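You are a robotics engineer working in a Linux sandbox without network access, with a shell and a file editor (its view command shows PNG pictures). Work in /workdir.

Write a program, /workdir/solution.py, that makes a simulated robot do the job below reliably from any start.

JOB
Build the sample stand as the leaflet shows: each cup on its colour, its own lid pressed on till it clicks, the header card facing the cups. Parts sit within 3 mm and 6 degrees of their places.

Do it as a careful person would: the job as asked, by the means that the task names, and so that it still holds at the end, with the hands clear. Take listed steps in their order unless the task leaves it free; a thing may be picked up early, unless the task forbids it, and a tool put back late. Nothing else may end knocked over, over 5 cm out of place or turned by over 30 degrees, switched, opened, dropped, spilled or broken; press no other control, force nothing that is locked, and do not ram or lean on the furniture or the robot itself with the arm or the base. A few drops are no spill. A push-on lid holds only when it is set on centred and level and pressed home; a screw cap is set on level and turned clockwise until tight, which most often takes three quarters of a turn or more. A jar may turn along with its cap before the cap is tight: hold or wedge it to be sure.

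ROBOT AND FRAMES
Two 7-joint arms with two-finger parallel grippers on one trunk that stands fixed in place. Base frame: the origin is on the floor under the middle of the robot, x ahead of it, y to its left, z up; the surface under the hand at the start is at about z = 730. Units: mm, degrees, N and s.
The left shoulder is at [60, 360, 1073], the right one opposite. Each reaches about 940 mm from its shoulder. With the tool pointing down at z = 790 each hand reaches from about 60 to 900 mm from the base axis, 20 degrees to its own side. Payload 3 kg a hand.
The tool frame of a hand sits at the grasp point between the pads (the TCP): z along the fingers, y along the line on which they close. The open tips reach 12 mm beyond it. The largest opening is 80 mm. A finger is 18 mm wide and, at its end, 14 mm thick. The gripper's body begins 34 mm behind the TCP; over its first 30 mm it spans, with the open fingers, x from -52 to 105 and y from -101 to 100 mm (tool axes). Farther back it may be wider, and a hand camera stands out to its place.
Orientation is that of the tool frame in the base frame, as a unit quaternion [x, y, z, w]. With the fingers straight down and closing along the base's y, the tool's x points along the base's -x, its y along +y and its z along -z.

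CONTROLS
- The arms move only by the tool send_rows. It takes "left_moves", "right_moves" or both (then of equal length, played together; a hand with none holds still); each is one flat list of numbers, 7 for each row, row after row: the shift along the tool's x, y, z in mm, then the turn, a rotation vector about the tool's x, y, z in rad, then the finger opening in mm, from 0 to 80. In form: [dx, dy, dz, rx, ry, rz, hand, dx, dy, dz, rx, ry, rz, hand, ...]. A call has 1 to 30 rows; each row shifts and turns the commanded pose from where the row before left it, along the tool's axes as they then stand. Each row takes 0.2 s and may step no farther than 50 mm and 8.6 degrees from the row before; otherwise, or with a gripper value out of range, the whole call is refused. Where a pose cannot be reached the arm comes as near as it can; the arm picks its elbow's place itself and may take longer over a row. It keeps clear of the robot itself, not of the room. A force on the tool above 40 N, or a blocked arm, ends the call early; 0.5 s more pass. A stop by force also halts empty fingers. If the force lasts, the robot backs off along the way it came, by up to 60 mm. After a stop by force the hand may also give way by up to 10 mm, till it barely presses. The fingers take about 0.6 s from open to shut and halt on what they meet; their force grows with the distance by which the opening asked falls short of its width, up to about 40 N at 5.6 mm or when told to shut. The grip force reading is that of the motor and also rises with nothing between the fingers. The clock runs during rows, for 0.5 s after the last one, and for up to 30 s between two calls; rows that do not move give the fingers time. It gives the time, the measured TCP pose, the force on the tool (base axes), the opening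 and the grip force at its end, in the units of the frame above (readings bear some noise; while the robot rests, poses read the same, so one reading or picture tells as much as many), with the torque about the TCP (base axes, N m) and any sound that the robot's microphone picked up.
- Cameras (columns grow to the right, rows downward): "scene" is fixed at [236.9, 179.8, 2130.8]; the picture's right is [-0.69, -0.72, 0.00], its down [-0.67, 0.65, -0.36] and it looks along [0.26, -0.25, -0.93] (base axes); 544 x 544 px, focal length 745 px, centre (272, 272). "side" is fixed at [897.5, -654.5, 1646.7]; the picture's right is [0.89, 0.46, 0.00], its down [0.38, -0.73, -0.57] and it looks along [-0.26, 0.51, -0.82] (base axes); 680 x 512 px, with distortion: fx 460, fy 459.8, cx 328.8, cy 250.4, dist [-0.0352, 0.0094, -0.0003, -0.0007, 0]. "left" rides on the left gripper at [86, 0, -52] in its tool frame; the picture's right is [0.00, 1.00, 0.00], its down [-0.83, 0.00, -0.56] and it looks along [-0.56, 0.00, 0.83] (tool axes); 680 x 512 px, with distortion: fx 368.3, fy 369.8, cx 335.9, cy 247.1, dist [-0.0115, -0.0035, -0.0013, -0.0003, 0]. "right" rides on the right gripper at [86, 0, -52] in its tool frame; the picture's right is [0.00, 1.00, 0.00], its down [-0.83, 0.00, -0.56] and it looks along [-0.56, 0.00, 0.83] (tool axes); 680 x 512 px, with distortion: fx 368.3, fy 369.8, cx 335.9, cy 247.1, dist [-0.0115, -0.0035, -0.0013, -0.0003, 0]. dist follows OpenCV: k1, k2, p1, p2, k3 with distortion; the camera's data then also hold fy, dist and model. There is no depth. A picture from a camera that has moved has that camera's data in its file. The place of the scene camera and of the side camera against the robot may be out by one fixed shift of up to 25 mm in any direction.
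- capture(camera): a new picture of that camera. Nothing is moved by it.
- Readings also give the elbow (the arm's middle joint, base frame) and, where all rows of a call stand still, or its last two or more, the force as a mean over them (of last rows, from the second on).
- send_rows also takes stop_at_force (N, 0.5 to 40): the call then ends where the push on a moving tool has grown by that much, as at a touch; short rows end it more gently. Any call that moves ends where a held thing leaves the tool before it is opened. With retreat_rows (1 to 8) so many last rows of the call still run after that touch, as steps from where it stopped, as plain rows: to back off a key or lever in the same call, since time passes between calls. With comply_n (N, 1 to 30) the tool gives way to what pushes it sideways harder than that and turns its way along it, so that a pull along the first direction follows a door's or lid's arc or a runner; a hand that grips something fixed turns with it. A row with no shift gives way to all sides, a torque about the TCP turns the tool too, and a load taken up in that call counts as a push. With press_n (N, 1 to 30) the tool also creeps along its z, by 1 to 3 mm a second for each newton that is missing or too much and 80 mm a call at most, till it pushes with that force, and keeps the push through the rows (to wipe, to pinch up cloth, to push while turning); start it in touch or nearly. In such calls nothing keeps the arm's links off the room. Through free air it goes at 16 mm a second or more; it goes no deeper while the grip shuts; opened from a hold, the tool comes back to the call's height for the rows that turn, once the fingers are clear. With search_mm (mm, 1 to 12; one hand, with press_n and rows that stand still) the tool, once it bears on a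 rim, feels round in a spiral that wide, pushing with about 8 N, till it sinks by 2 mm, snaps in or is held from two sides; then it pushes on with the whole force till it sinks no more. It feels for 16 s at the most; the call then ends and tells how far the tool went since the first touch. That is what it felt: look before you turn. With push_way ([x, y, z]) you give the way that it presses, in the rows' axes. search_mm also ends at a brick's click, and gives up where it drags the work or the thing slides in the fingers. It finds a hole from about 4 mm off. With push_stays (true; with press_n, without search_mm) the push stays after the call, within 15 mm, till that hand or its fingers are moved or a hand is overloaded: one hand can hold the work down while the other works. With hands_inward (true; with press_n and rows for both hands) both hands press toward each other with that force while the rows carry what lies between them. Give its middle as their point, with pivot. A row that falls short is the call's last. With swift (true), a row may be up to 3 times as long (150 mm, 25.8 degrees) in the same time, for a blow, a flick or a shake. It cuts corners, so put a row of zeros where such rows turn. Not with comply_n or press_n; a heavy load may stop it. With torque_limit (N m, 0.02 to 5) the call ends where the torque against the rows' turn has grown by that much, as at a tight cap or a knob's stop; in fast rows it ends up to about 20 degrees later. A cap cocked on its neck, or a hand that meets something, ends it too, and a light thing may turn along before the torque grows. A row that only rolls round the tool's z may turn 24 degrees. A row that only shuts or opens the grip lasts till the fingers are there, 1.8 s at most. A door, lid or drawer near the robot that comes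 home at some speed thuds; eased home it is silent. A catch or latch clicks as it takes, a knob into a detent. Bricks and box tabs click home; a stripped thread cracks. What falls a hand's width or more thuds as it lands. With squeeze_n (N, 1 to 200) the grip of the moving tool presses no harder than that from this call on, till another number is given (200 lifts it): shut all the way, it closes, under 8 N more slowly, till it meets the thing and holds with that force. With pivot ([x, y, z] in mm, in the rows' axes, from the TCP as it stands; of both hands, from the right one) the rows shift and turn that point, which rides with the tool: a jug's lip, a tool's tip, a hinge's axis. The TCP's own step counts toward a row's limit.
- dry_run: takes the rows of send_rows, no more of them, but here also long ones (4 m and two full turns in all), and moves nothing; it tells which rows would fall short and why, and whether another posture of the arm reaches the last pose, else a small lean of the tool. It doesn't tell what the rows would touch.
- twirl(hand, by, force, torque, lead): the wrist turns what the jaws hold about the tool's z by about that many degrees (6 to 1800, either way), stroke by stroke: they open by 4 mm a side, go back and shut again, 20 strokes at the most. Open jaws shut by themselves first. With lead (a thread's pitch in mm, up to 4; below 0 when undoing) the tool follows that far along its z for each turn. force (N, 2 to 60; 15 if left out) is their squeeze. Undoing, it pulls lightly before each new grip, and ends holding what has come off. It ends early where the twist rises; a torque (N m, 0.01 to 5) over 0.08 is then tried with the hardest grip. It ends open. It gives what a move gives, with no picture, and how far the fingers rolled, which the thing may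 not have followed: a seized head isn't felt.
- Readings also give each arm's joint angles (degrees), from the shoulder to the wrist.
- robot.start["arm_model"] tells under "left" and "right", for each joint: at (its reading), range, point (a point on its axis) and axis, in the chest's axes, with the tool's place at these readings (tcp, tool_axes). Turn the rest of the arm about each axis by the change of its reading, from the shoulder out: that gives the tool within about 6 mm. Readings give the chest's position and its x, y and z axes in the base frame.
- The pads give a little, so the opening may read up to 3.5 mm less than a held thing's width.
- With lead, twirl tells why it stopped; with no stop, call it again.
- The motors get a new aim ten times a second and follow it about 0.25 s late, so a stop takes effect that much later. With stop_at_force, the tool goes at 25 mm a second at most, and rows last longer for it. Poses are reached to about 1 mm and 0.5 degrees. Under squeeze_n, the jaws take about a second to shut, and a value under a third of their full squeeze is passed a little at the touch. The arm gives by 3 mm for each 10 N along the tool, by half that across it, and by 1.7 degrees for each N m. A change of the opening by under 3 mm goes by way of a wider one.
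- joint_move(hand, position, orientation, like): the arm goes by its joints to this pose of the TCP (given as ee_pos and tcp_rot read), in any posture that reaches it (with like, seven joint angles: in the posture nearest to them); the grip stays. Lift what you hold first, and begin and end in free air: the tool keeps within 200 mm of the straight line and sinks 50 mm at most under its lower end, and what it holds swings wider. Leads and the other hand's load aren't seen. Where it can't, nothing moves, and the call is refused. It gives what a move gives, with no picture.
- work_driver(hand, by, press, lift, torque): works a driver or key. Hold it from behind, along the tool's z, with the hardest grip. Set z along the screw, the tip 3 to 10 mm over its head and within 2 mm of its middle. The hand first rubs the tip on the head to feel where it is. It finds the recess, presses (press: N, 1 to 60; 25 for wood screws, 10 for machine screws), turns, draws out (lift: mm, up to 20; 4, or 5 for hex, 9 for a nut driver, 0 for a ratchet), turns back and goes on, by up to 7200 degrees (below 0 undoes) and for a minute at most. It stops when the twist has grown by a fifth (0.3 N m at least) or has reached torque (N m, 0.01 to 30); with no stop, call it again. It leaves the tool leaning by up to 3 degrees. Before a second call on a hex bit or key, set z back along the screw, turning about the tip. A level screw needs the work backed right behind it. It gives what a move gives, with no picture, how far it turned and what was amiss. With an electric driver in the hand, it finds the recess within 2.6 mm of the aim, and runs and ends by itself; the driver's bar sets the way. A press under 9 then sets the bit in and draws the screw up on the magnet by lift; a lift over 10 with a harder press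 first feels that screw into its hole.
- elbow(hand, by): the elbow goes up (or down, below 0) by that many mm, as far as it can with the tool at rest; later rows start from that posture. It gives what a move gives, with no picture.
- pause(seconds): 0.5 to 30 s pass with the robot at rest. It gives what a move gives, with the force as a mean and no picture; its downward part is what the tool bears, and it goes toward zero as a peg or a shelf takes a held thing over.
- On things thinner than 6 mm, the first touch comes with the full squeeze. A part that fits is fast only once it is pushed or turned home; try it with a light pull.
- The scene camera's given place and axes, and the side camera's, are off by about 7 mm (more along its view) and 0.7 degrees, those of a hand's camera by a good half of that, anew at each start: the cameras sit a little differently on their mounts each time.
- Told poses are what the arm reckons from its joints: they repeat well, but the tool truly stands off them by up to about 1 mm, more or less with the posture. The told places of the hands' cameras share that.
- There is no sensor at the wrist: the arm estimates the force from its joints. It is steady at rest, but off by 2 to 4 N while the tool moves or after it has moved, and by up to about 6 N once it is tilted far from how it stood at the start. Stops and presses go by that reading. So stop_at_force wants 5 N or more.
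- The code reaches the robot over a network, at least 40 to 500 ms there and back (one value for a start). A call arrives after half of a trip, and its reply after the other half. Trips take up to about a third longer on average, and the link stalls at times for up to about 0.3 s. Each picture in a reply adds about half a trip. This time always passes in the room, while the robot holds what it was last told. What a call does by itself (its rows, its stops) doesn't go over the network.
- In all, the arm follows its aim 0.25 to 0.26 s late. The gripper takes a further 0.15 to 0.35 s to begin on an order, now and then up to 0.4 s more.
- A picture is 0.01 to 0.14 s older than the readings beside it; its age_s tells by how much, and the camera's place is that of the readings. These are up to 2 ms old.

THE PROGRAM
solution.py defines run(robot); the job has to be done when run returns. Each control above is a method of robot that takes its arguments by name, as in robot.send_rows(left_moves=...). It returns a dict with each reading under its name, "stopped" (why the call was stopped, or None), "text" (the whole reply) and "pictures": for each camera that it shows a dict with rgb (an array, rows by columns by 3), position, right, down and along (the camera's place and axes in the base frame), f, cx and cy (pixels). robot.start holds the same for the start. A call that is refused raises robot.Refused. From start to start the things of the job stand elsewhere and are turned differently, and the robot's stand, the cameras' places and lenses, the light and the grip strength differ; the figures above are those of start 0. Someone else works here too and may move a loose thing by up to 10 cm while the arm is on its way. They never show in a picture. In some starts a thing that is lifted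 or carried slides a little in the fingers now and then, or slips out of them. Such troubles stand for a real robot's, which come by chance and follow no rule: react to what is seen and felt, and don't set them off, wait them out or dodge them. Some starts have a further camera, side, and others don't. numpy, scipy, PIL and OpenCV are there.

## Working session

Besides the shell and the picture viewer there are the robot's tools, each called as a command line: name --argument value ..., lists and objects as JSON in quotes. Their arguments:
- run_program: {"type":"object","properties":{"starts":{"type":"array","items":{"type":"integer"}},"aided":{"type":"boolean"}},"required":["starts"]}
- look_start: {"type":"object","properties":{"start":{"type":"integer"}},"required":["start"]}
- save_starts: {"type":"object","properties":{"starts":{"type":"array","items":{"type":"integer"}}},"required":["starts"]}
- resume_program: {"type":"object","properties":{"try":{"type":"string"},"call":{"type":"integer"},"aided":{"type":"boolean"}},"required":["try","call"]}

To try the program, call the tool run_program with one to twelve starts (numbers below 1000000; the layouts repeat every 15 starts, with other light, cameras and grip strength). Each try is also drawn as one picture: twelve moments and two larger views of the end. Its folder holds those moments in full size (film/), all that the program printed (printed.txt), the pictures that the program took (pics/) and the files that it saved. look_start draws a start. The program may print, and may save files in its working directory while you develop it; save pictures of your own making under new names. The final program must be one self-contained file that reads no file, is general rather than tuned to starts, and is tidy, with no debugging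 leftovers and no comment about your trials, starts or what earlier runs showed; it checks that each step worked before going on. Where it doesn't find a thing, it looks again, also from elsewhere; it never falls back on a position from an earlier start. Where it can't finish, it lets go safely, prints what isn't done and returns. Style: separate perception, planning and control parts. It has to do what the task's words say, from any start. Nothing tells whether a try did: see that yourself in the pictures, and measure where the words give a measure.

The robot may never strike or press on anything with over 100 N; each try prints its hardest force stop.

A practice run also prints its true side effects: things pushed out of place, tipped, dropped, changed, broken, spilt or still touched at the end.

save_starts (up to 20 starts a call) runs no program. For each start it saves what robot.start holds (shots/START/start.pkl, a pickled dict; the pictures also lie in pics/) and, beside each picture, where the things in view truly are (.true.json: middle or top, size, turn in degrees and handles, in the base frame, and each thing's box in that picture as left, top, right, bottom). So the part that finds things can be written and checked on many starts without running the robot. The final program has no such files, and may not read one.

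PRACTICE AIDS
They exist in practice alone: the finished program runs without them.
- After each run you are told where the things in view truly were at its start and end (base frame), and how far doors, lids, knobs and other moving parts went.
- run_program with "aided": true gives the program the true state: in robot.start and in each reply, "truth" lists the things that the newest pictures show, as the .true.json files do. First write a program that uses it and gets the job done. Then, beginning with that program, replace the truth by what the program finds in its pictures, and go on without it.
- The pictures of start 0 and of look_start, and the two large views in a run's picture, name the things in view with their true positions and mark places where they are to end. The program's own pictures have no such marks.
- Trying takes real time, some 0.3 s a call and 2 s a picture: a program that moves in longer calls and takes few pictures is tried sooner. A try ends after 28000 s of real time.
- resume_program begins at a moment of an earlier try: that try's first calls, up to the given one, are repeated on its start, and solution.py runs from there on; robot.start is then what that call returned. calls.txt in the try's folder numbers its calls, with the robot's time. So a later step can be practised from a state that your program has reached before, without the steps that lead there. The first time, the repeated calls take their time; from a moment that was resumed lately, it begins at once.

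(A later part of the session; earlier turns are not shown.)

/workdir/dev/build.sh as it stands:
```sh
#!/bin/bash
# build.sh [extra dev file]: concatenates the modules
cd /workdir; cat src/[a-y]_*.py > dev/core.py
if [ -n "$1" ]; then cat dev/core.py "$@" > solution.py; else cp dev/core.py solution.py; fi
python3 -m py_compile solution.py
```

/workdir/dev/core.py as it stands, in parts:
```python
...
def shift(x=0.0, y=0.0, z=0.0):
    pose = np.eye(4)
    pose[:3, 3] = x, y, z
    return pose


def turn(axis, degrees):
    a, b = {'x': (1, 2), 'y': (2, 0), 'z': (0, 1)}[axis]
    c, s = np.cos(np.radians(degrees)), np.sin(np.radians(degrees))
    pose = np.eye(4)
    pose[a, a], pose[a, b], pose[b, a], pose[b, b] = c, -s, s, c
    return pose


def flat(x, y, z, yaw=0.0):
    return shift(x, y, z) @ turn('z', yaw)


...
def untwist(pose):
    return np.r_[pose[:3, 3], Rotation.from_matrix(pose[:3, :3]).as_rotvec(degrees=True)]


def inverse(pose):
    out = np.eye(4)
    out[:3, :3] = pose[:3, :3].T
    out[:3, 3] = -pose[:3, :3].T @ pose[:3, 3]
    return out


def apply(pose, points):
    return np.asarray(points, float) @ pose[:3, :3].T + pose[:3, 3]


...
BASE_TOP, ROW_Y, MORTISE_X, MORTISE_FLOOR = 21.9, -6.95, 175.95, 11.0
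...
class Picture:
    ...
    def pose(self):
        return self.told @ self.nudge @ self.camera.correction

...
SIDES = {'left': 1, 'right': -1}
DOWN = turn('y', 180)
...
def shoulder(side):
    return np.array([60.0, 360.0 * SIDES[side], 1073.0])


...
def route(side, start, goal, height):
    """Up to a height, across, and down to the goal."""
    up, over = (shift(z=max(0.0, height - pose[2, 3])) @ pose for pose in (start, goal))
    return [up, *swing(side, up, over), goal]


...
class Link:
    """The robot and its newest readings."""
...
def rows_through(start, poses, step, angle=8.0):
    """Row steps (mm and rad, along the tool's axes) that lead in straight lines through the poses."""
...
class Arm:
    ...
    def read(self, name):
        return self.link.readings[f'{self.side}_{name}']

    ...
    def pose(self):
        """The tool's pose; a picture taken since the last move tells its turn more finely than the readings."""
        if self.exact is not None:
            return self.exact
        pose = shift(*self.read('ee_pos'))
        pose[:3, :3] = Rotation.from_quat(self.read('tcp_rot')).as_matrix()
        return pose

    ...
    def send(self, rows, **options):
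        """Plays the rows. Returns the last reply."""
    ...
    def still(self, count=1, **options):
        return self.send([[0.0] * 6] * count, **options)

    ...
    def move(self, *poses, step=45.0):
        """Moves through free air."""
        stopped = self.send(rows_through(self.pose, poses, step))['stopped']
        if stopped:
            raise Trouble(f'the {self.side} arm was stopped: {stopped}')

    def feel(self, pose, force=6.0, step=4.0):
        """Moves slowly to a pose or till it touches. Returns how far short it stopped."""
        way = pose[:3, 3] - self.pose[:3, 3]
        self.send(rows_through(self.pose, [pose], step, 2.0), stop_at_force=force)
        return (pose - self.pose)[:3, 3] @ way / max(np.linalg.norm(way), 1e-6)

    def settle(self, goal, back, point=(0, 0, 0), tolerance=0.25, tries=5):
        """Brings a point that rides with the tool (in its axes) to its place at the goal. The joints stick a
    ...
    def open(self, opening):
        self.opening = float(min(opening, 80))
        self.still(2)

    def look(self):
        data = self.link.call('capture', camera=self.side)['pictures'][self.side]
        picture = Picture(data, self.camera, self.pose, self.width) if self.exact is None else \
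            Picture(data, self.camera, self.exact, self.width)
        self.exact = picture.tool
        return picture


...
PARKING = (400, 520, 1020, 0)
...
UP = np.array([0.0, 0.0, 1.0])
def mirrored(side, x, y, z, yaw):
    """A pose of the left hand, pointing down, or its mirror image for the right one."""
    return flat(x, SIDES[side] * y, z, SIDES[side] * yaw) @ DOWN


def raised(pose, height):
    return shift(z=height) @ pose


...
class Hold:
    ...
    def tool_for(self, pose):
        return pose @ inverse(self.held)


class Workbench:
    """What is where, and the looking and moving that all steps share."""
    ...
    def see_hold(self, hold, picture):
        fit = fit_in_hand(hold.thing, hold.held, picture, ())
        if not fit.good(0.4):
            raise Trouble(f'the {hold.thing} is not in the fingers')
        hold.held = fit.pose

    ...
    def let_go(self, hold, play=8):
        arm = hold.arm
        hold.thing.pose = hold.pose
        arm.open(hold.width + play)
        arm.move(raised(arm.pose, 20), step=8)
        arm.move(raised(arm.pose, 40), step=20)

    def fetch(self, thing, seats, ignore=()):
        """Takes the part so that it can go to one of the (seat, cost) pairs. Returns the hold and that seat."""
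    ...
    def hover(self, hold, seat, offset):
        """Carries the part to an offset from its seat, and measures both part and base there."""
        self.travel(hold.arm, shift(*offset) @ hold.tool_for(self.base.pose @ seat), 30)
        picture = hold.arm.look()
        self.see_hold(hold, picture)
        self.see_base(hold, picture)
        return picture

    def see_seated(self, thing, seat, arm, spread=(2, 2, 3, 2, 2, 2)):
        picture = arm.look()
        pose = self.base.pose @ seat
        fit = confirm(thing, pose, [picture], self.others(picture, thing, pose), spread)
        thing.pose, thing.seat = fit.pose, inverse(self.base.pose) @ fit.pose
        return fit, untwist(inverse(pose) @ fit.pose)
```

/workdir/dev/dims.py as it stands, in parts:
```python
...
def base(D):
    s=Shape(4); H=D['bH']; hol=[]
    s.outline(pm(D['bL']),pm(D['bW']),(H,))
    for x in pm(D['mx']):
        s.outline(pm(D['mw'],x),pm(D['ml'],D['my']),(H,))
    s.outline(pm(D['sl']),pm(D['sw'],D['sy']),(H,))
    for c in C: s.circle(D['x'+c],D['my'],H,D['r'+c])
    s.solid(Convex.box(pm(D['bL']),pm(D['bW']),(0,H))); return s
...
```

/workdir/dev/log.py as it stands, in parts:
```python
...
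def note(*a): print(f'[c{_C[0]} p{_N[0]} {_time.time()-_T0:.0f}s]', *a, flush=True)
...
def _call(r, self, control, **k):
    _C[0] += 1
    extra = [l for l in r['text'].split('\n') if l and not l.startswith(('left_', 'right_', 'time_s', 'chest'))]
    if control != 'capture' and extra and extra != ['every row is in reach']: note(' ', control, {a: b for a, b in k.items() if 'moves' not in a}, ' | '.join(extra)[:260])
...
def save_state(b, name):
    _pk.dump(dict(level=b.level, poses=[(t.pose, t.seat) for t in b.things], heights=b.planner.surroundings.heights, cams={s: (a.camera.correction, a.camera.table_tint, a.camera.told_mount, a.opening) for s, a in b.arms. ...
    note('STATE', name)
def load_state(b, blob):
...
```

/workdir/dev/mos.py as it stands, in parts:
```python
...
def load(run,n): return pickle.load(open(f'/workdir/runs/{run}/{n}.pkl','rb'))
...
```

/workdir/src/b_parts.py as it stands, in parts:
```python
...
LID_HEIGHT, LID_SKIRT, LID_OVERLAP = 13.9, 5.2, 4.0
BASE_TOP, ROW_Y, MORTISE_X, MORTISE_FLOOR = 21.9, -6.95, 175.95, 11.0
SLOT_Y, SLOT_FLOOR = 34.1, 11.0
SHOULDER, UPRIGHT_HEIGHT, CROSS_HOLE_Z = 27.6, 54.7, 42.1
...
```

View /workdir/start0/pics/000_side.png

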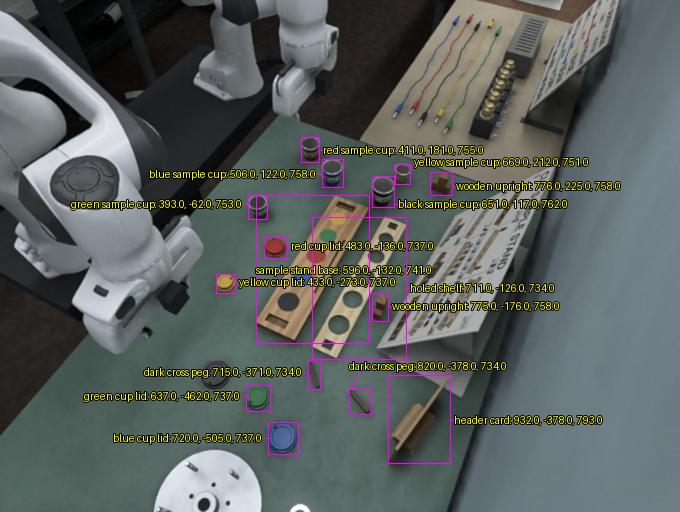

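```bash
cd /workdir && grep -h "joints allow" runs/007_start8/printed.txt | head -3; tail -5 runs/007_start8/calls.txt | cut -c1-200; tail -12 runs/007_start8/printed.txt | cut -c1-250; ls runs/007_start8 | head -50; python3 - <<'E'
import pickle,numpy as np
np.set_printoptions(precision=2,suppress=True,linewidth=200)
for s in (8,3,6):
    S=pickle.load(open(f'runs/007_start{s}/state_uprights.pkl','rb'))
    print(s,S['level'],[p[1][:3,3] for p in S['poses'] if p[1] is not None])
E
```

```text
[c1 p0 1s]   send_rows {} right joints allow a turn about the tool's z of: [190.0, -230.0]
[c2 p0 2s]   send_rows {} left joints allow a turn about the tool's z of: [250.0, -170.0]
[c4 p1 5s]   send_rows {} left joints allow a turn about the tool's z of: [250.0, -120.0]
68 132.8 s send_rows
69 134.6 s send_rows
70 135.9 s send_rows
71 137.2 s send_rows
72 137.4 s capture
[c66 p19 143s]   settle 0.11 [ 0.3   0.09  0.13  0.03 -0.31  0.14]
[c67 p19 145s]   send_rows {'stop_at_force': 6} left joints allow a turn about the tool's z of: [280.0, -90.0] | stopped in row 5 (left hand): the force on the tool changed by as much as was asked; the commanded pose now lies on the row's line, as fa
[c67 p19 145s]   feel short 10.17 [  0.29   0.04 -10.17  -0.08  -0.31  -0.43] F [0.  0.9 1.1]
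[c67 p19 145s] bottom at [175.91  -7.04  10.56]
[c68 p19 147s]   send_rows {'press_n': 8} left joints allow a turn about the tool's z of: [280.0, -90.0]
[c68 p19 147s] bottom at [176.01  -6.84  10.46] [-2.3  3.6  8.8]
[c69 p19 148s]   send_rows {} left joints allow a turn about the tool's z of: [280.0, -90.0]
[c70 p19 149s]   send_rows {} left joints allow a turn about the tool's z of: [280.0, -90.0]
[c71 p19 150s]   send_rows {} left joints allow a turn about the tool's z of: [280.0, -90.0]
[c72 p20 152s]   see upright agree 0.91/151 moved [ 0.16  0.03  0.05  0.63 -0.08  0.26]
[c72 p20 152s] seat [176.11  -6.92  11.05   0.63  -0.08   0.26]
[c72 p20 152s] STATE uprights
calls.txt
f15_see_upright.pkl
f16_hand_upright.pkl
f16_see_base.pkl
f17_see_upright.pkl
f18_see_upright.pkl
f19_hand_upright.pkl
f19_see_base.pkl
f20_see_upright.pkl
film
film.png
p1.pkl
p10.pkl
p11.pkl
p12.pkl
p13.pkl
p14.pkl
p15.pkl
p16.pkl
p17.pkl
p18.pkl
p19.pkl
p2.pkl
p20.pkl
p3.pkl
p4.pkl
p5.pkl
p6.pkl
p7.pkl
p8.pkl
p9.pkl
pics
printed.txt
solution.py
state_survey.pkl
state_uprights.pkl
8 729.8196701777356 [array([-175.58,   -7.17,   11.35]), array([176.11,  -6.92,  11.05])]
3 729.8112798665862 [array([175.32,  -5.97,  10.3 ]), array([-175.42,   -6.74,   10.08])]
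6 729.3650660603402 [array([-176.46,   -6.42,   10.63]), array([176.13,  -6.64,  10.16])]
```

```bash
cd /workdir && sed -i 's/MORTISE_FLOOR = 21.9, -6.95, 175.95, 11.0/MORTISE_FLOOR = 21.9, -6.95, 175.95, 10.2/' src/b_parts.py && python3 - <<'E'
s=open('dev/log.py').read()
s=s.replace("""if l and not l.startswith(('left_', 'right_', 'time_s', 'chest'))]""","""if l and not l.startswith(('left_', 'right_', 'time_s', 'chest')) and 'joints allow' not in l]
    extra = [l.replace("the force on the tool changed by as much as was asked; the commanded pose now lies on the row's line, as far along as the tool got", 'touch') for l in extra]""")
open('dev/log.py','w').write(s)
E
cat > dev/blob.py <<'E'
import sys,base64,zlib
print('import base64 as _b64, zlib as _zl')
print('BLOB = _zl.decompress(_b64.b64decode(%r))' % base64.b64encode(zlib.compress(open(sys.argv[1],'rb').read())).decode())
E
cat > dev/x2.py <<'E'


def shelf(b):
    ends = sorted((apply(t.seat, [0, 0, UPRIGHT_HEIGHT]) for t in b.uprights), key=lambda p: p[0])
    note('tenons', ends)
    middle, way = (ends[0] + ends[1]) / 2, ends[1] - ends[0]
    seat = flat(middle[0], middle[1], MORTISE_FLOOR + SHOULDER, np.degrees(np.arctan2(way[1], way[0])))
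    hold, seat = b.fetch(b.shelf, [(seat, 0)], b.uprights); arm = hold.arm
    tenon = UPRIGHT_HEIGHT - SHOULDER
    b.hover(hold, seat, UP * (tenon + 16))
    entry = hold.tool_for(raised(b.base.pose @ seat, tenon + 3))
    arm.move(entry, step=10)
    for k in range(3):
        arm.settle(entry, 8 * UP, hold.held[:3, 3], 0.15, 1)
        note('rel', untwist(inverse(b.base.pose @ seat) @ hold.pose))
    short = arm.feel(raised(entry, -tenon - 6), 6)
    note('rel', untwist(inverse(b.base.pose @ seat) @ hold.pose))
    p = arm.look(); b.see_hold(hold, p)
    note('rel', untwist(inverse(b.base.pose @ seat) @ hold.pose))
    if short > 6:
        arm.still(2, press_n=10, search_mm=3)
    else:
        arm.still(3, press_n=8)
    note('rel', untwist(inverse(b.base.pose @ seat) @ hold.pose), arm.force)
    b.let_go(hold)
    b.see_seated(b.shelf, seat, arm); note('seat', untwist(b.shelf.seat))


def run(robot):
    b = Workbench(robot); load_state(b, BLOB)
    shelf(b)
    save_state(b, 'shelf')
E
python3 dev/blob.py runs/007_start8/state_uprights.pkl > dev/b.py; dev/build.sh dev/log.py dev/b.py dev/x2.py
```

```text
(no output)
```

resume_program --try "007_start8" --call 72

```text
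start 8: the program crashed; ended at 152 s after 7 calls; force stops 0; side effects: none; picture: runs/008_start8/film.png
truly, at the start (base frame, mm): sample stand base middle [589.0, 15.0, 741.0], turned -90.0 degrees; holed shelf middle [703.0, -22.0, 734.0], turned -90.0 degrees; wooden upright middle [781.0, 161.0, 758.0], turned -78.0 degrees; dark cross peg middle [782.0, 91.0, 734.0], turned -96.0 degrees; wooden upright middle [658.0, 367.0, 758.0], turned 100.0 degrees; dark cross peg middle [778.0, -195.0, 734.0], turned 178.0 degrees; header card middle [881.0, -260.0, 793.0], turned -85.0 degrees; yellow sample cup middle [645.0, 269.0, 751.0], turned -175.0 degrees; green sample cup middle [431.0, -6.0, 753.0], turned 155.0 degrees; red sample cup middle [863.0, 345.0, 755.0], turned -24.0 degrees; blue sample cup middle [462.0, 263.0, 758.0], turned -75.0 degrees; black sample cup middle [545.0, 422.0, 762.0], turned -43.0 degrees; yellow cup lid middle [459.0, -282.0, 737.0], turned -125.0 degrees; green cup lid middle [747.0, -324.0, 737.0], turned 67.0 degrees; red cup lid middle [428.0, -196.0, 737.0], turned -117.0 degrees; blue cup lid middle [630.0, -346.0, 737.0], turned 89.0 degrees
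truly, at the end (base frame, mm): sample stand base middle [589.0, 15.0, 741.0], turned -90.0 degrees; holed shelf middle [702.0, -22.0, 734.0], turned -91.0 degrees; wooden upright middle [582.0, 191.0, 768.0], turned -90.0 degrees; dark cross peg middle [782.0, 91.0, 734.0], turned -96.0 degrees; wooden upright middle [582.0, -161.0, 768.0], turned 90.0 degrees; dark cross peg middle [778.0, -195.0, 734.0], turned 178.0 degrees; header card middle [881.0, -260.0, 793.0], turned -85.0 degrees; yellow sample cup middle [645.0, 269.0, 751.0], turned -175.0 degrees; green sample cup middle [431.0, -6.0, 753.0], turned 155.0 degrees; red sample cup middle [863.0, 345.0, 755.0], turned -24.0 degrees; blue sample cup middle [462.0, 263.0, 758.0], turned -75.0 degrees; black sample cup middle [545.0, 422.0, 762.0], turned -43.0 degrees; yellow cup lid middle [459.0, -282.0, 737.0], turned -125.0 degrees; green cup lid middle [747.0, -324.0, 737.0], turned 67.0 degrees; red cup lid middle [428.0, -196.0, 737.0], turned -117.0 degrees; blue cup lid middle [630.0, -346.0, 737.0], turned 89.0 degrees
[c0 p0 96s] tenons [array([-175.64,   -8.07,   66.04]), array([176.04,  -7.51,  65.75])]
[c0 p0 96s] PICK shelf left cost 1.0 at [703. -18. 743.] lean 0 roll -15 -12 w 57.8 72 to [581.  15.]
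[c2 p1 101s]   see shelf agree 0.97/490 moved [ 0.35  0.19 -0.02 -0.   -0.   -0.02]
[c3 p1 102s]   settle 0.21 [ 0.21  0.02  0.2   0.    0.16 -0.03]
[c4 p1 103s]   feel short 0.1 [ 0.11  0.02 -0.1   0.    0.16 -0.03] F [ 1.  -1.1  1.4]
[c5 p1 105s]   shut 57.5 29.5
[c7 p1 108s]   send_rows {} heard: thud | stopped in row 11 (left hand): the held thing left the tool; the commanded pose is now the measured one
Traceback (most recent call last):
  File "solution.py", line 1588, in run
    shelf(b)
    ~~~~~^^^
  File "solution.py", line 1567, in shelf
    b.hover(hold, seat, UP * (tenon + 16))
    ~~~~~~~^^^^^^^^^^^^^^^^^^^^^^^^^^^^^^^
  File "solution.py", line 1498, in hover
    self.travel(hold.arm, shift(*offset) @ hold.tool_for(self.base.pose @ seat), 30)
    ~~~~~~~~~~~^^^^^^^^^^^^^^^^^^^^^^^^^^^^^^^^^^^^^^^^^^^^^^^^^^^^^^^^^^^^^^^^^^^^^
  File "solution.py", line 1395, in travel
    arm.move(*route(arm.side, arm.pose, goal, self.level + TRAVEL_HEIGHT), step=step)
    ~~~~~~~~^^^^^^^^^^^^^^^^^^^^^^^^^^^^^^^^^^^^^^^^^^^^^^^^^^^^^^^^^^^^^^^^^^^^^^^^^
  File "solution.py", line 1299, in move
    raise Trouble(f'the {self.side} arm was stopped: {stopped}')
<run_path>.Trouble: the left arm was stopped: stopped in row 11 (left hand): the held thing left the tool; the commanded pose is now the measured one
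```

View /workdir/runs/008_start8/film.png

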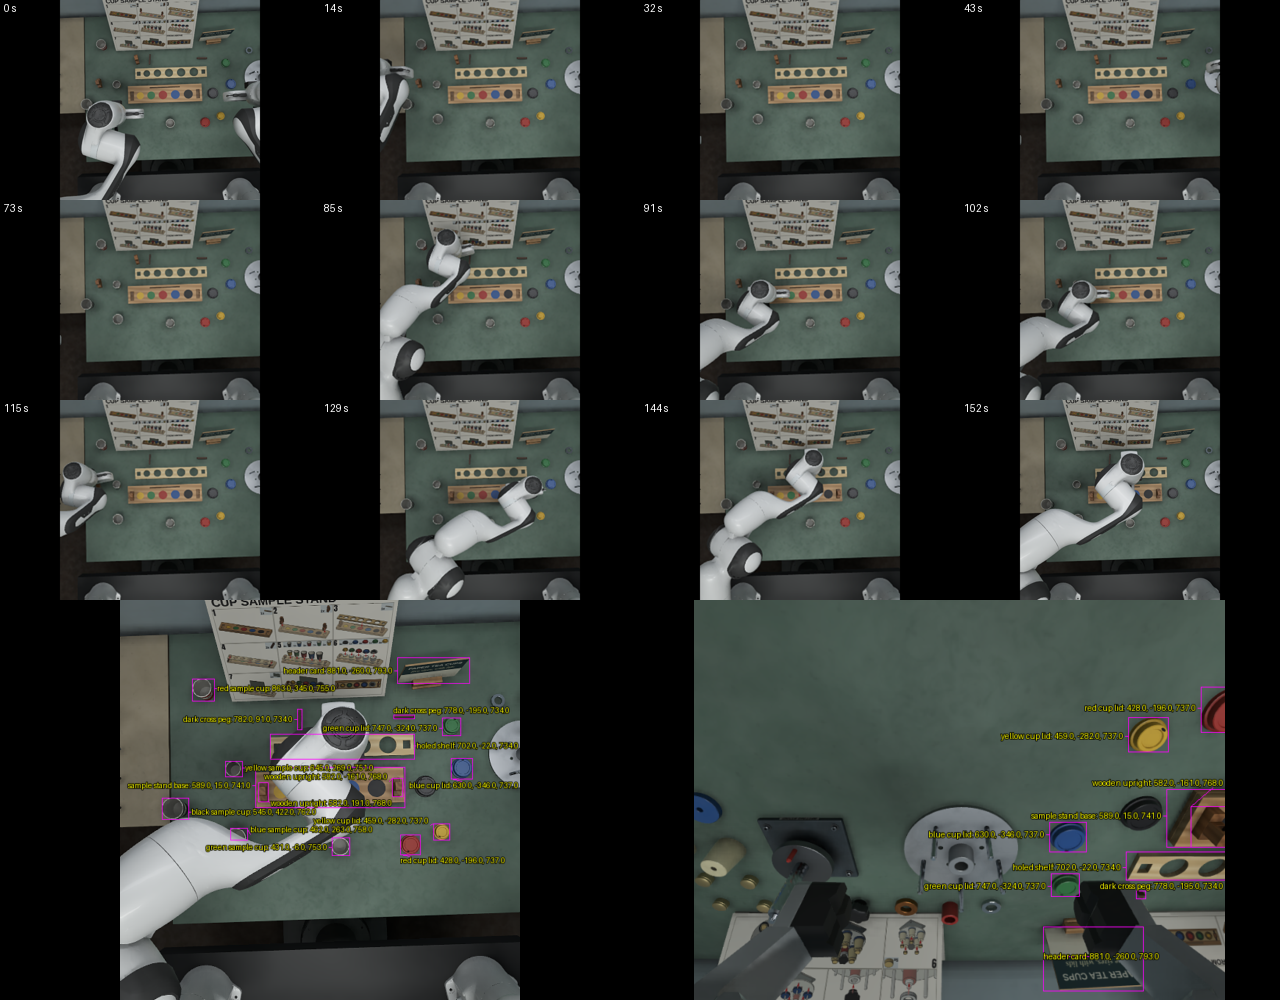

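```bash
cd /workdir && tail -9 runs/008_start8/calls.txt; ls runs/008_start8/film
```

```text
71 137.2 s send_rows
72 137.4 s capture
73 142.3 s send_rows
74 142.5 s capture
75 144.0 s send_rows
76 145.5 s send_rows
77 147.6 s send_rows
78 149.1 s send_rows
79 151.8 s send_rows
00_0s.png
01_14s.png
02_32s.png
03_43s.png
04_73s.png
05_85s.png
06_91s.png
07_102s.png
08_115s.png
09_129s.png
10_144s.png
11_152s.png
```

```bash
cd /workdir && cat > dev/x2b.py <<'E'

def run(robot):
    b = Workbench(robot); load_state(b, BLOB)
    seat = flat(0, ROW_Y, MORTISE_FLOOR + SHOULDER)
    hold, seat = b.fetch(b.shelf, [(seat, 0)], b.uprights); arm = hold.arm
    for k in range(6):
        note(arm.pose[2, 3], arm.width, arm.read('finger_force'), arm.force)
        try: b.see_hold(hold, arm.look())
        except Trouble as t: note(t)
        arm.move(raised(arm.pose, 30), step=30)
E
dev/build.sh dev/log.py dev/b.py dev/x2b.py
```

```text
(no output)
```

resume_program --try "007_start8" --call 72

```text
start 8: the program ran to its end; ended at 158 s after 18 calls; force stops 0; side effects: ss shelf is still touched; picture: runs/009_start8/film.png
truly, at the start (base frame, mm): sample stand base middle [589.0, 15.0, 741.0], turned -90.0 degrees; holed shelf middle [703.0, -22.0, 734.0], turned -90.0 degrees; wooden upright middle [781.0, 161.0, 758.0], turned -78.0 degrees; dark cross peg middle [782.0, 91.0, 734.0], turned -96.0 degrees; wooden upright middle [658.0, 367.0, 758.0], turned 100.0 degrees; dark cross peg middle [778.0, -195.0, 734.0], turned 178.0 degrees; header card middle [881.0, -260.0, 793.0], turned -85.0 degrees; yellow sample cup middle [645.0, 269.0, 751.0], turned -175.0 degrees; green sample cup middle [431.0, -6.0, 753.0], turned 155.0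 degrees; red sample cup middle [863.0, 345.0, 755.0], turned -24.0 degrees; blue sample cup middle [462.0, 263.0, 758.0], turned -75.0 degrees; black sample cup middle [545.0, 422.0, 762.0], turned -43.0 degrees; yellow cup lid middle [459.0, -282.0, 737.0], turned -125.0 degrees; green cup lid middle [747.0, -324.0, 737.0], turned 67.0 degrees; red cup lid middle [428.0, -196.0, 737.0], turned -117.0 degrees; blue cup lid middle [630.0, -346.0, 737.0], turned 89.0 degrees
truly, at the end (base frame, mm): sample stand base middle [589.0, 15.0, 741.0], turned -90.0 degrees; holed shelf middle [704.0, -22.0, 939.0], turned -90.0 degrees; wooden upright middle [582.0, 191.0, 768.0], turned -90.0 degrees; dark cross peg middle [782.0, 91.0, 734.0], turned -96.0 degrees; wooden upright middle [582.0, -161.0, 768.0], turned 90.0 degrees; dark cross peg middle [778.0, -195.0, 734.0], turned 178.0 degrees; header card middle [881.0, -260.0, 793.0], turned -85.0 degrees; yellow sample cup middle [645.0, 269.0, 751.0], turned -175.0 degrees; green sample cup middle [431.0, -6.0, 753.0], turned 155.0 degrees; red sample cup middle [863.0, 345.0, 755.0], turned -24.0 degrees; blue sample cup middle [462.0, 263.0, 758.0], turned -75.0 degrees; black sample cup middle [545.0, 422.0, 762.0], turned -43.0 degrees; yellow cup lid middle [459.0, -282.0, 737.0], turned -125.0 degrees; green cup lid middle [747.0, -324.0, 737.0], turned 67.0 degrees; red cup lid middle [428.0, -196.0, 737.0], turned -117.0 degrees; blue cup lid middle [630.0, -346.0, 737.0], turned 89.0 degrees
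[c0 p0 1s] PICK shelf left cost 1.0 at [703. -18. 743.] lean 0 roll -15 -12 w 57.8 72 to [582.  15.]
[c2 p1 5s]   see shelf agree 0.96/487 moved [ 0.36  0.17 -0.03 -0.   -0.   -0.02]
[c3 p1 5s]   settle 0.27 [ 0.22  0.14 -0.31 -0.08 -0.24 -0.19]
[c4 p1 6s]   feel short 0.22 [ 0.62  0.14 -0.21 -0.08 -0.24 -0.19] F [ 1.2 -0.5  1.1]
[c5 p1 8s]   shut 57.5 29.3
[c6 p1 9s] 767.7 57.5 29.0 [-0.4  0.8 -0.3]
[c7 p2 11s]   hand shelf agree 0.94/229 moved [ 0.28  0.06  0.14  0.21 -0.09  0.23]
[c8 p2 12s] 796.9 57.5 28.7 [ 0.3 -0.6 -0.8]
[c9 p3 13s]   hand shelf agree 0.92/229 moved [ 0.02 -0.02 -0.01 -0.02 -0.01  0.  ]
[c10 p3 14s] 826.4 57.5 29.6 [ 0.6 -0.6 -0.8]
[c11 p4 15s]   hand shelf agree 0.92/229 moved [-0.03  0.    0.01 -0.02  0.01 -0.  ]
[c12 p4 17s] 857.2 57.5 29.1 [ 0.7 -0.1  0.2]
[c13 p5 18s]   hand shelf agree 0.93/229 moved [-0.03  0.01 -0.01  0.04 -0.01  0.01]
[c14 p5 20s] 886.5 57.5 28.6 [ 0.5  0.6 -1. ]
[c15 p6 21s]   hand shelf agree 0.93/229 moved [-0.01  0.02  0.    0.06 -0.01  0.  ]
[c16 p6 23s] 916.8 57.5 28.6 [ 0.4 -0.8  0.1]
[c17 p7 24s]   hand shelf agree 0.92/230 moved [-0.04  0.02 -0.01 -0.01 -0.   -0.  ]
```

```bash
cd /workdir && cat > dev/x3.py <<'E'

def run(robot):
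    link = Link(robot); out = []
    for side, pos in (('left', (590, 60, 900)), ('right', (560, -150, 880))):
        arm = Arm(link, side)
        goal = flat(*pos, -30 * SIDES[side]) @ DOWN
        arm.move(*route(side, arm.pose, raised(goal, 14), 950))
        rad = (goal[:3, 3] - shoulder(side)) * [1, 1, 0]; rad /= np.linalg.norm(rad); tan = np.cross(UP, rad)
        for name, back, yaw in (('vert', 8 * UP, 0), ('tan', 6 * UP + 3 * tan, 0), ('tan+yaw', 6 * UP + 3 * tan, 2.5), ('tan-yaw', 6 * UP + 3 * tan, -1.5)):
            E = []
            for k in range(7):
                arm.move(shift(*back) @ goal @ turn('z', yaw), goal, step=20)
                e = untwist(arm.pose @ inverse(goal)); d = (arm.pose - goal)[:3, 3]
                E.append([d @ rad, d @ tan, d[2], *e[3:]])
            before = arm.pose
            arm.send(rows_through(arm.pose, [raised(arm.pose, -4)], 4, 2), stop_at_force=6)
            d = (arm.pose - before)[:3, 3]
            print(side, name, 'rms', np.sqrt(np.mean(np.square(E[1:]), 0)), 'down', np.array([d @ rad, d @ tan, d[2]]), untwist(arm.pose @ inverse(before))[3:])
            out.append((side, name, np.array(E)))
            arm.move(raised(goal, 14))
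        E = []
        for k in range(8):
            g = raised(goal, 12 - 2 * k)
            arm.move(g); e = untwist(arm.pose @ inverse(g)); d = (arm.pose - g)[:3, 3]
            E.append([d @ rad, d @ tan, d[2], *e[3:]])
        print(side, 'stairs', np.sqrt(np.mean(np.square(E[1:]), 0)))
        out.append((side, 'stairs', np.array(E)))
        arm.move(*route(side, arm.pose, mirrored(side, *PARKING), 950))
    _pk.dump(out, open('settle.pkl', 'wb'))
E
dev/build.sh dev/log.py dev/x3.py
```

```text
(no output)
```

run_program --starts '[8]'

```text
start 8: the program ran to its end; ended at 106 s after 92 calls; force stops 0; side effects: none; picture: runs/010_start8/film.png
truly, at the start (base frame, mm): sample stand base middle [589.0, 15.0, 741.0], turned -90.0 degrees; holed shelf middle [703.0, -22.0, 734.0], turned -90.0 degrees; wooden upright middle [781.0, 161.0, 758.0], turned -78.0 degrees; dark cross peg middle [782.0, 91.0, 734.0], turned -96.0 degrees; wooden upright middle [658.0, 367.0, 758.0], turned 100.0 degrees; dark cross peg middle [778.0, -195.0, 734.0], turned 178.0 degrees; header card middle [881.0, -260.0, 793.0], turned -85.0 degrees; yellow sample cup middle [645.0, 269.0, 751.0], turned -175.0 degrees; green sample cup middle [431.0, -6.0, 753.0], turned 155.0 degrees; red sample cup middle [863.0, 345.0, 755.0], turned -24.0 degrees; blue sample cup middle [462.0, 263.0, 758.0], turned -75.0 degrees; black sample cup middle [545.0, 422.0, 762.0], turned -43.0 degrees; yellow cup lid middle [459.0, -282.0, 737.0], turned -125.0 degrees; green cup lid middle [747.0, -324.0, 737.0], turned 67.0 degrees; red cup lid middle [428.0, -196.0, 737.0], turned -117.0 degrees; blue cup lid middle [630.0, -346.0, 737.0], turned 89.0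 degrees
truly, at the end (base frame, mm): sample stand base middle [589.0, 15.0, 741.0], turned -90.0 degrees; holed shelf middle [703.0, -22.0, 734.0], turned -90.0 degrees; wooden upright middle [781.0, 161.0, 758.0], turned -78.0 degrees; dark cross peg middle [782.0, 91.0, 734.0], turned -96.0 degrees; wooden upright middle [658.0, 367.0, 758.0], turned 100.0 degrees; dark cross peg middle [778.0, -195.0, 734.0], turned 178.0 degrees; header card middle [881.0, -260.0, 793.0], turned -85.0 degrees; yellow sample cup middle [645.0, 269.0, 751.0], turned -175.0 degrees; green sample cup middle [431.0, -6.0, 753.0], turned 155.0 degrees; red sample cup middle [863.0, 345.0, 755.0], turned -24.0 degrees; blue sample cup middle [462.0, 263.0, 758.0], turned -75.0 degrees; black sample cup middle [545.0, 422.0, 762.0], turned -43.0 degrees; yellow cup lid middle [459.0, -282.0, 737.0], turned -125.0 degrees; green cup lid middle [747.0, -324.0, 737.0], turned 67.0 degrees; red cup lid middle [428.0, -196.0, 737.0], turned -117.0 degrees; blue cup lid middle [630.0, -346.0, 737.0], turned 89.0 degrees
left vert rms [0.13 0.38 0.28 0.25 0.22 0.02] down [-0.12 -0.19 -3.7 ] [0. 0. 0.]
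left tan rms [0.22 0.29 0.52 0.23 0.22 0.02] down [ 0.   0.  -3.4] [0. 0. 0.]
left tan+yaw rms [0.32 0.48 0.58 0.26 0.22 0.27] down [-0.23  0.21 -3.8 ] [-0.03 -0.11 -0.  ]
left tan-yaw rms [0.4  0.37 0.36 0.18 0.25 0.09] down [ 0.41 -0.11 -3.6 ] [-0.03 -0.11 -0.11]
left stairs [0.46 0.57 0.32 0.22 0.22 0.05]
right vert rms [0.42 0.47 0.37 0.05 0.28 0.06] down [ 0.15 -0.17 -3.9 ] [0. 0. 0.]
right tan rms [0.38 0.53 0.57 0.23 0.06 0.06] down [ 0.38  0.38 -3.7 ] [ 0.03 -0.11 -0.  ]
right tan+yaw rms [0.48 0.42 0.1  0.1  0.16 0.16] down [-0.17 -0.15 -3.9 ] [0. 0. 0.]
right tan-yaw rms [0.52 0.33 0.24 0.2  0.16 0.18] down [ 0.18 -0.08 -4.4 ] [0. 0. 0.]
right stairs [0.24 0.19 0.41 0.23 0.22 0.22]
```

```bash
cd /workdir && python3 - <<'E'
import pickle,numpy as np
np.set_printoptions(precision=2,suppress=True,linewidth=200)
for side,name,E in pickle.load(open('runs/010_start8/settle.pkl','rb')):
    if name in('vert','tan+yaw','stairs'): print(side,name); print(E.T)
E
```

```text
left vert
[[-1.3   0.17  0.11  0.1   0.21 -0.07 -0.01]
 [ 0.87  0.1   0.41 -0.17 -0.57  0.53  0.22]
 [-1.1   0.2  -0.1   0.   -0.5   0.4   0.1 ]
 [-0.14  0.44 -0.1  -0.14 -0.14  0.33 -0.14]
 [-0.08 -0.12  0.5  -0.08 -0.08 -0.09 -0.08]
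 [-0.02 -0.02 -0.02 -0.02 -0.02 -0.02 -0.02]]
left tan+yaw
[[ 0.59 -0.05 -0.09  0.66 -0.3   0.01  0.25]
 [-0.24  0.09 -0.86  0.26 -0.28  0.58  0.37]
 [ 0.3  -0.5   0.5  -0.2   0.7  -0.8   0.6 ]
 [-0.3   0.24  0.14 -0.33  0.22 -0.36  0.2 ]
 [ 0.2  -0.42  0.08  0.09 -0.06 -0.02  0.3 ]
 [-0.38 -0.13  0.34 -0.13 -0.13  0.45 -0.27]]
left stairs
[[ 0.56 -0.16  0.61 -0.11  0.38 -0.89  0.17 -0.34]
 [-0.37  0.48 -0.46  0.4  -0.47  0.76 -0.71  0.61]
 [ 0.8   0.2  -0.4  -0.1  -0.2   0.2  -0.4   0.5 ]
 [-0.14 -0.17  0.34 -0.14 -0.14  0.3  -0.16 -0.17]
 [-0.08 -0.19  0.38 -0.08 -0.08 -0.2   0.28 -0.19]
 [ 0.09 -0.02  0.09 -0.02  0.09 -0.02 -0.02 -0.02]]
right vert
[[-0.21  0.01  0.45 -0.03 -0.62  0.42 -0.55]
 [-0.24  0.54 -0.73  0.45 -0.18  0.48  0.23]
 [-1.1   0.6   0.   -0.4   0.5   0.    0.2 ]
 [ 0.08 -0.02 -0.06 -0.06 -0.05 -0.02 -0.06]
 [ 0.14 -0.36  0.22  0.22 -0.25 -0.36  0.22]
 [-0.09 -0.09  0.02 -0.09  0.02  0.02  0.02]]
right tan+yaw
[[ 0.36 -0.16 -0.04 -0.14  1.01 -0.43 -0.4 ]
 [ 0.61  0.39 -0.09 -0.59  0.34 -0.25  0.6 ]
 [ 0.7  -0.1   0.   -0.1   0.    0.2   0.  ]
 [ 0.08  0.19 -0.11  0.03 -0.06  0.06  0.08]
 [ 0.14  0.17 -0.03 -0.11  0.22 -0.22  0.14]
 [ 0.27 -0.09 -0.09  0.27 -0.2   0.13  0.02]]
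right stairs
[[-0.59  0.5  -0.28  0.26 -0.04  0.    0.05 -0.03]
 [ 0.14 -0.1   0.12  0.11 -0.09  0.   -0.13  0.45]
 [ 0.   -0.1   0.7  -0.7  -0.1  -0.1   0.4  -0.1 ]
 [ 0.14 -0.36  0.14  0.14 -0.23 -0.19  0.28 -0.2 ]
 [-0.08  0.02 -0.08 -0.08  0.41 -0.17 -0.16  0.3 ]
 [-0.09 -0.09 -0.09 -0.09  0.27 -0.23  0.27 -0.34]]
```

```bash
cd /workdir && cat > dev/x3.py <<'E'

def run(robot):
    link = Link(robot); out = []
    for side, pos in (('left', (590, 60, 900)), ('right', (560, -150, 880))):
        arm = Arm(link, side)
        goal = flat(*pos, -30 * SIDES[side]) @ DOWN
        arm.move(*route(side, arm.pose, raised(goal, 14), 950)); arm.move(goal)
        rad = (goal[:3, 3] - shoulder(side)) * [1, 1, 0]; rad /= np.linalg.norm(rad); tan = np.cross(UP, rad)
        def rec(E):
            e = untwist(arm.pose @ inverse(goal)); d = (arm.pose - goal)[:3, 3]
            E.append([d @ rad, d @ tan, d[2], *e[3:], *arm.read('joint angles')])
        def rel(*ds): arm.send([[*(np.array(d) @ goal[:3, :3]), 0, 0, 0] for d in ds])
        E = []
        for k in range(5): rel(8 * UP, -8 * UP); rec(E)
        out.append((side, 'repeat', np.array(E))); E = []
        for k in range(6): rel(8 * UP + (goal - arm.pose)[:3, 3], -8 * UP); rec(E)
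        out.append((side, 'pos1', np.array(E))); E = []
        for k in range(8): rel(0.2 * tan); rec(E)
        for k in range(8): rel(-0.2 * tan); rec(E)
        out.append((side, 'tansteps', np.array(E))); E = []
        for k in range(6): rel(0.2 * rad); rec(E)
        for k in range(6): rel(-0.2 * rad); rec(E)
        out.append((side, 'radsteps', np.array(E))); E = []
        for k in range(16): arm.send([[0, 0, 0, np.radians(0.1 if k < 8 else -0.1), 0, 0]]); rec(E)
        out.append((side, 'rotsteps', np.array(E))); E = []
        arm.move(*route(side, arm.pose, mirrored(side, *PARKING), 950))
    _pk.dump(out, open('settle.pkl', 'wb'))
E
dev/build.sh dev/log.py dev/x3.py
```

```text
(no output)
```

run_program --starts '[8]'

```text
start 8: the program ran to its end; ended at 121 s after 116 calls; force stops 0; side effects: none; picture: runs/011_start8/film.png
truly, at the start (base frame, mm): sample stand base middle [589.0, 15.0, 741.0], turned -90.0 degrees; holed shelf middle [703.0, -22.0, 734.0], turned -90.0 degrees; wooden upright middle [781.0, 161.0, 758.0], turned -78.0 degrees; dark cross peg middle [782.0, 91.0, 734.0], turned -96.0 degrees; wooden upright middle [658.0, 367.0, 758.0], turned 100.0 degrees; dark cross peg middle [778.0, -195.0, 734.0], turned 178.0 degrees; header card middle [881.0, -260.0, 793.0], turned -85.0 degrees; yellow sample cup middle [645.0, 269.0, 751.0], turned -175.0 degrees; green sample cup middle [431.0, -6.0, 753.0], turned 155.0 degrees; red sample cup middle [863.0, 345.0, 755.0], turned -24.0 degrees; blue sample cup middle [462.0, 263.0, 758.0], turned -75.0 degrees; black sample cup middle [545.0, 422.0, 762.0], turned -43.0 degrees; yellow cup lid middle [459.0, -282.0, 737.0], turned -125.0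 degrees; green cup lid middle [747.0, -324.0, 737.0], turned 67.0 degrees; red cup lid middle [428.0, -196.0, 737.0], turned -117.0 degrees; blue cup lid middle [630.0, -346.0, 737.0], turned 89.0 degrees
truly, at the end (base frame, mm): sample stand base middle [589.0, 15.0, 741.0], turned -90.0 degrees; holed shelf middle [703.0, -22.0, 734.0], turned -90.0 degrees; wooden upright middle [781.0, 161.0, 758.0], turned -78.0 degrees; dark cross peg middle [782.0, 91.0, 734.0], turned -96.0 degrees; wooden upright middle [658.0, 367.0, 758.0], turned 100.0 degrees; dark cross peg middle [778.0, -195.0, 734.0], turned 178.0 degrees; header card middle [881.0, -260.0, 793.0], turned -85.0 degrees; yellow sample cup middle [645.0, 269.0, 751.0], turned -175.0 degrees; green sample cup middle [431.0, -6.0, 753.0], turned 155.0 degrees; red sample cup middle [863.0, 345.0, 755.0], turned -24.0 degrees; blue sample cup middle [462.0, 263.0, 758.0], turned -75.0 degrees; black sample cup middle [545.0, 422.0, 762.0], turned -43.0 degrees; yellow cup lid middle [459.0, -282.0, 737.0], turned -125.0 degrees; green cup lid middle [747.0, -324.0, 737.0], turned 67.0 degrees; red cup lid middle [428.0, -196.0, 737.0], turned -117.0 degrees; blue cup lid middle [630.0, -346.0, 737.0], turned 89.0 degrees
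```

```bash
cd /workdir && python3 - <<'E'
import pickle,numpy as np
np.set_printoptions(precision=2,suppress=True,linewidth=200)
for side,name,E in pickle.load(open('runs/011_start8/settle.pkl','rb')):
    print(side,name); print(E.T[:6])
E
```

```text
left repeat
[[-1.01 -0.97 -0.73 -0.82 -0.23]
 [ 0.57  0.49  0.28  0.23  0.21]
 [ 0.1   0.    0.2   0.4  -0.7 ]
 [ 0.27  0.27  0.27  0.27  0.27]
 [-0.31 -0.31 -0.31 -0.31 -0.31]
 [ 0.45  0.45  0.45  0.45  0.45]]
left pos1
[[-0.28 -0.37  0.47 -0.22 -0.21 -0.16]
 [ 0.3   0.25 -0.42 -0.01 -0.23 -0.32]
 [ 0.5   0.1   0.    0.   -0.2  -0.2 ]
 [ 0.27  0.27  0.27  0.27  0.27  0.27]
 [-0.31 -0.31 -0.31 -0.31 -0.31 -0.31]
 [ 0.45  0.45  0.45  0.45  0.45  0.45]]
left tansteps
[[-0.21 -0.41  0.51  0.13  0.13 -0.14 -0.14 -0.14 -0.14 -0.14 -0.14  0.35  0.35  0.35  0.35  0.35]
 [-0.23  0.92  1.33  0.99  0.99  1.87  1.87  1.87  1.87  1.87  1.87  1.    1.    1.    1.    1.  ]
 [-0.2  -0.2  -0.2  -0.1  -0.1  -0.1  -0.1  -0.1  -0.1  -0.1  -0.1  -0.1  -0.1  -0.1  -0.1  -0.1 ]
 [ 0.27  0.27  0.27  0.27  0.27  0.27  0.27  0.27  0.27  0.27  0.27  0.27  0.27  0.27  0.27  0.27]
 [-0.31 -0.31 -0.31 -0.31 -0.31 -0.31 -0.31 -0.31 -0.31 -0.31 -0.31 -0.31 -0.31 -0.31 -0.31 -0.31]
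 [ 0.45  0.45  0.45  0.45  0.45  0.45  0.45  0.45  0.45  0.45  0.45  0.45  0.45  0.45  0.45  0.45]]
left radsteps
[[ 0.35  0.35  0.81  0.81  1.63  1.68  1.68  1.63  0.62  0.62  0.62  0.71]
 [ 1.    1.   -0.   -0.    0.58  0.49  0.49  0.58  0.12  0.12  0.12  0.17]
 [-0.1  -0.1  -0.1  -0.1  -0.2  -0.2  -0.2  -0.2   0.1   0.    0.    0.  ]
 [ 0.27  0.27  0.27  0.27  0.27  0.27  0.27  0.27  0.27  0.27  0.27  0.27]
 [-0.31 -0.31 -0.31 -0.31 -0.31 -0.31 -0.31 -0.31 -0.31 -0.31 -0.31 -0.31]
 [ 0.45  0.45  0.45  0.45  0.45  0.45  0.45  0.45  0.45  0.45  0.45  0.45]]
left rotsteps
[[ 0.71 -0.05  0.42  0.51  0.51  0.46  0.46  0.52  0.48  0.48  0.48  0.62  0.53  0.53  0.53  0.53]
 [ 0.17  0.89  0.47  0.52  0.52  0.61  0.61  0.3   0.16  0.16  0.16  0.12  0.07  0.07  0.07  0.07]
 [ 0.   -0.1  -0.2  -0.1  -0.1  -0.1  -0.1   0.    0.    0.    0.    0.1   0.    0.    0.    0.  ]
 [ 0.27 -0.28 -0.28 -0.28 -0.28 -0.28 -0.28 -0.58 -0.58 -0.58 -0.58  0.    0.    0.    0.    0.  ]
 [-0.31 -0.16 -0.16 -0.16 -0.16 -0.16 -0.16  0.04  0.04  0.04  0.04  0.    0.    0.    0.    0.  ]
 [ 0.45  0.45  0.45  0.45  0.45  0.45  0.45  0.34  0.34  0.34  0.34  0.45  0.34  0.34  0.34  0.34]]
right repeat
[[ 0.47  0.77  0.6   0.73  0.77]
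 [-0.96 -0.76 -0.9  -0.85 -0.76]
 [-0.1   0.3   0.1   0.   -0.2 ]
 [ 0.33  0.33  0.33  0.33  0.33]
 [ 0.09  0.09  0.09  0.09  0.09]
 [ 0.02  0.02  0.13  0.02  0.02]]
right pos1
[[-0.58  0.03 -0.33  0.63 -0.25  0.31]
 [-0.08 -0.45  0.25 -0.05  0.43 -0.56]
 [ 0.1  -0.1  -0.1   0.7  -0.3   0.  ]
 [ 0.33  0.33  0.33  0.33  0.33  0.33]
 [ 0.09  0.09  0.09  0.09  0.09  0.09]
 [ 0.02  0.02  0.02  0.02  0.02  0.02]]
right tansteps
[[ 0.31  0.31  0.31  0.    0.    0.43  0.39  0.48  0.39  0.48  0.48 -0.02  0.01  0.01  0.01  0.01]
 [-0.56 -0.56 -0.56  0.    0.    1.01  0.92  0.88  0.92  0.88  0.88 -0.32 -0.22 -0.22 -0.22 -0.22]
 [ 0.2   0.2   0.2   0.1   0.    0.3   0.2   0.2   0.2   0.2   0.2   0.    0.1   0.1   0.1   0.1 ]
 [ 0.33  0.33  0.33  0.33  0.33  0.33  0.33  0.33  0.33  0.33  0.33  0.33  0.33  0.33  0.33  0.33]
 [ 0.09  0.09  0.09  0.09  0.09  0.09  0.09  0.09  0.09  0.09  0.09  0.09  0.09  0.09  0.09  0.09]
 [ 0.02  0.02  0.02  0.13  0.02  0.13  0.02  0.02  0.02  0.02  0.02  0.02  0.02  0.02  0.02  0.02]]
right radsteps
[[ 0.01  0.88  0.92  0.92  0.92  0.92  0.92  0.88  0.92  0.92  0.92  0.92]
 [-0.22 -0.48 -0.39 -0.39 -0.39 -0.39 -0.39 -0.48 -0.39 -0.39 -0.39 -0.39]
 [ 0.1   0.2   0.2   0.2   0.2   0.2   0.2   0.2   0.2   0.2   0.2   0.2 ]
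 [ 0.33  0.33  0.33  0.33  0.33  0.33  0.33  0.33  0.33  0.33  0.33  0.33]
 [ 0.09  0.09  0.09  0.09  0.09  0.09  0.09  0.09  0.09  0.09  0.09  0.09]
 [ 0.02  0.02  0.02  0.02  0.02  0.02  0.02  0.02  0.02  0.02  0.02  0.02]]
right rotsteps
[[ 0.92  0.92  0.88  0.27  0.34  0.44  0.34  0.48  0.38  0.38  0.34  0.34  0.34  0.34  0.34  0.34]
 [-0.39 -0.39 -0.48 -0.65 -0.47 -0.51 -0.47 -0.42 -0.38 -0.38 -0.47 -0.47 -0.47 -0.47 -0.47 -0.47]
 [ 0.2   0.2   0.2  -0.3  -0.3  -0.2  -0.3  -0.2  -0.3  -0.3  -0.3  -0.2  -0.3  -0.3  -0.3  -0.3 ]
 [ 0.33  0.33  0.33 -0.05 -0.05 -0.05 -0.05 -0.55 -0.55 -0.55 -0.05 -0.05 -0.05 -0.05 -0.05 -0.05]
 [ 0.09  0.09  0.09 -0.25 -0.25 -0.25 -0.25 -0.15 -0.15 -0.15 -0.25 -0.25 -0.25 -0.25 -0.25 -0.25]
 [ 0.02  0.02  0.02 -0.45 -0.45 -0.45 -0.45 -0.34 -0.34 -0.34 -0.45 -0.45 -0.45 -0.45 -0.45 -0.45]]
```

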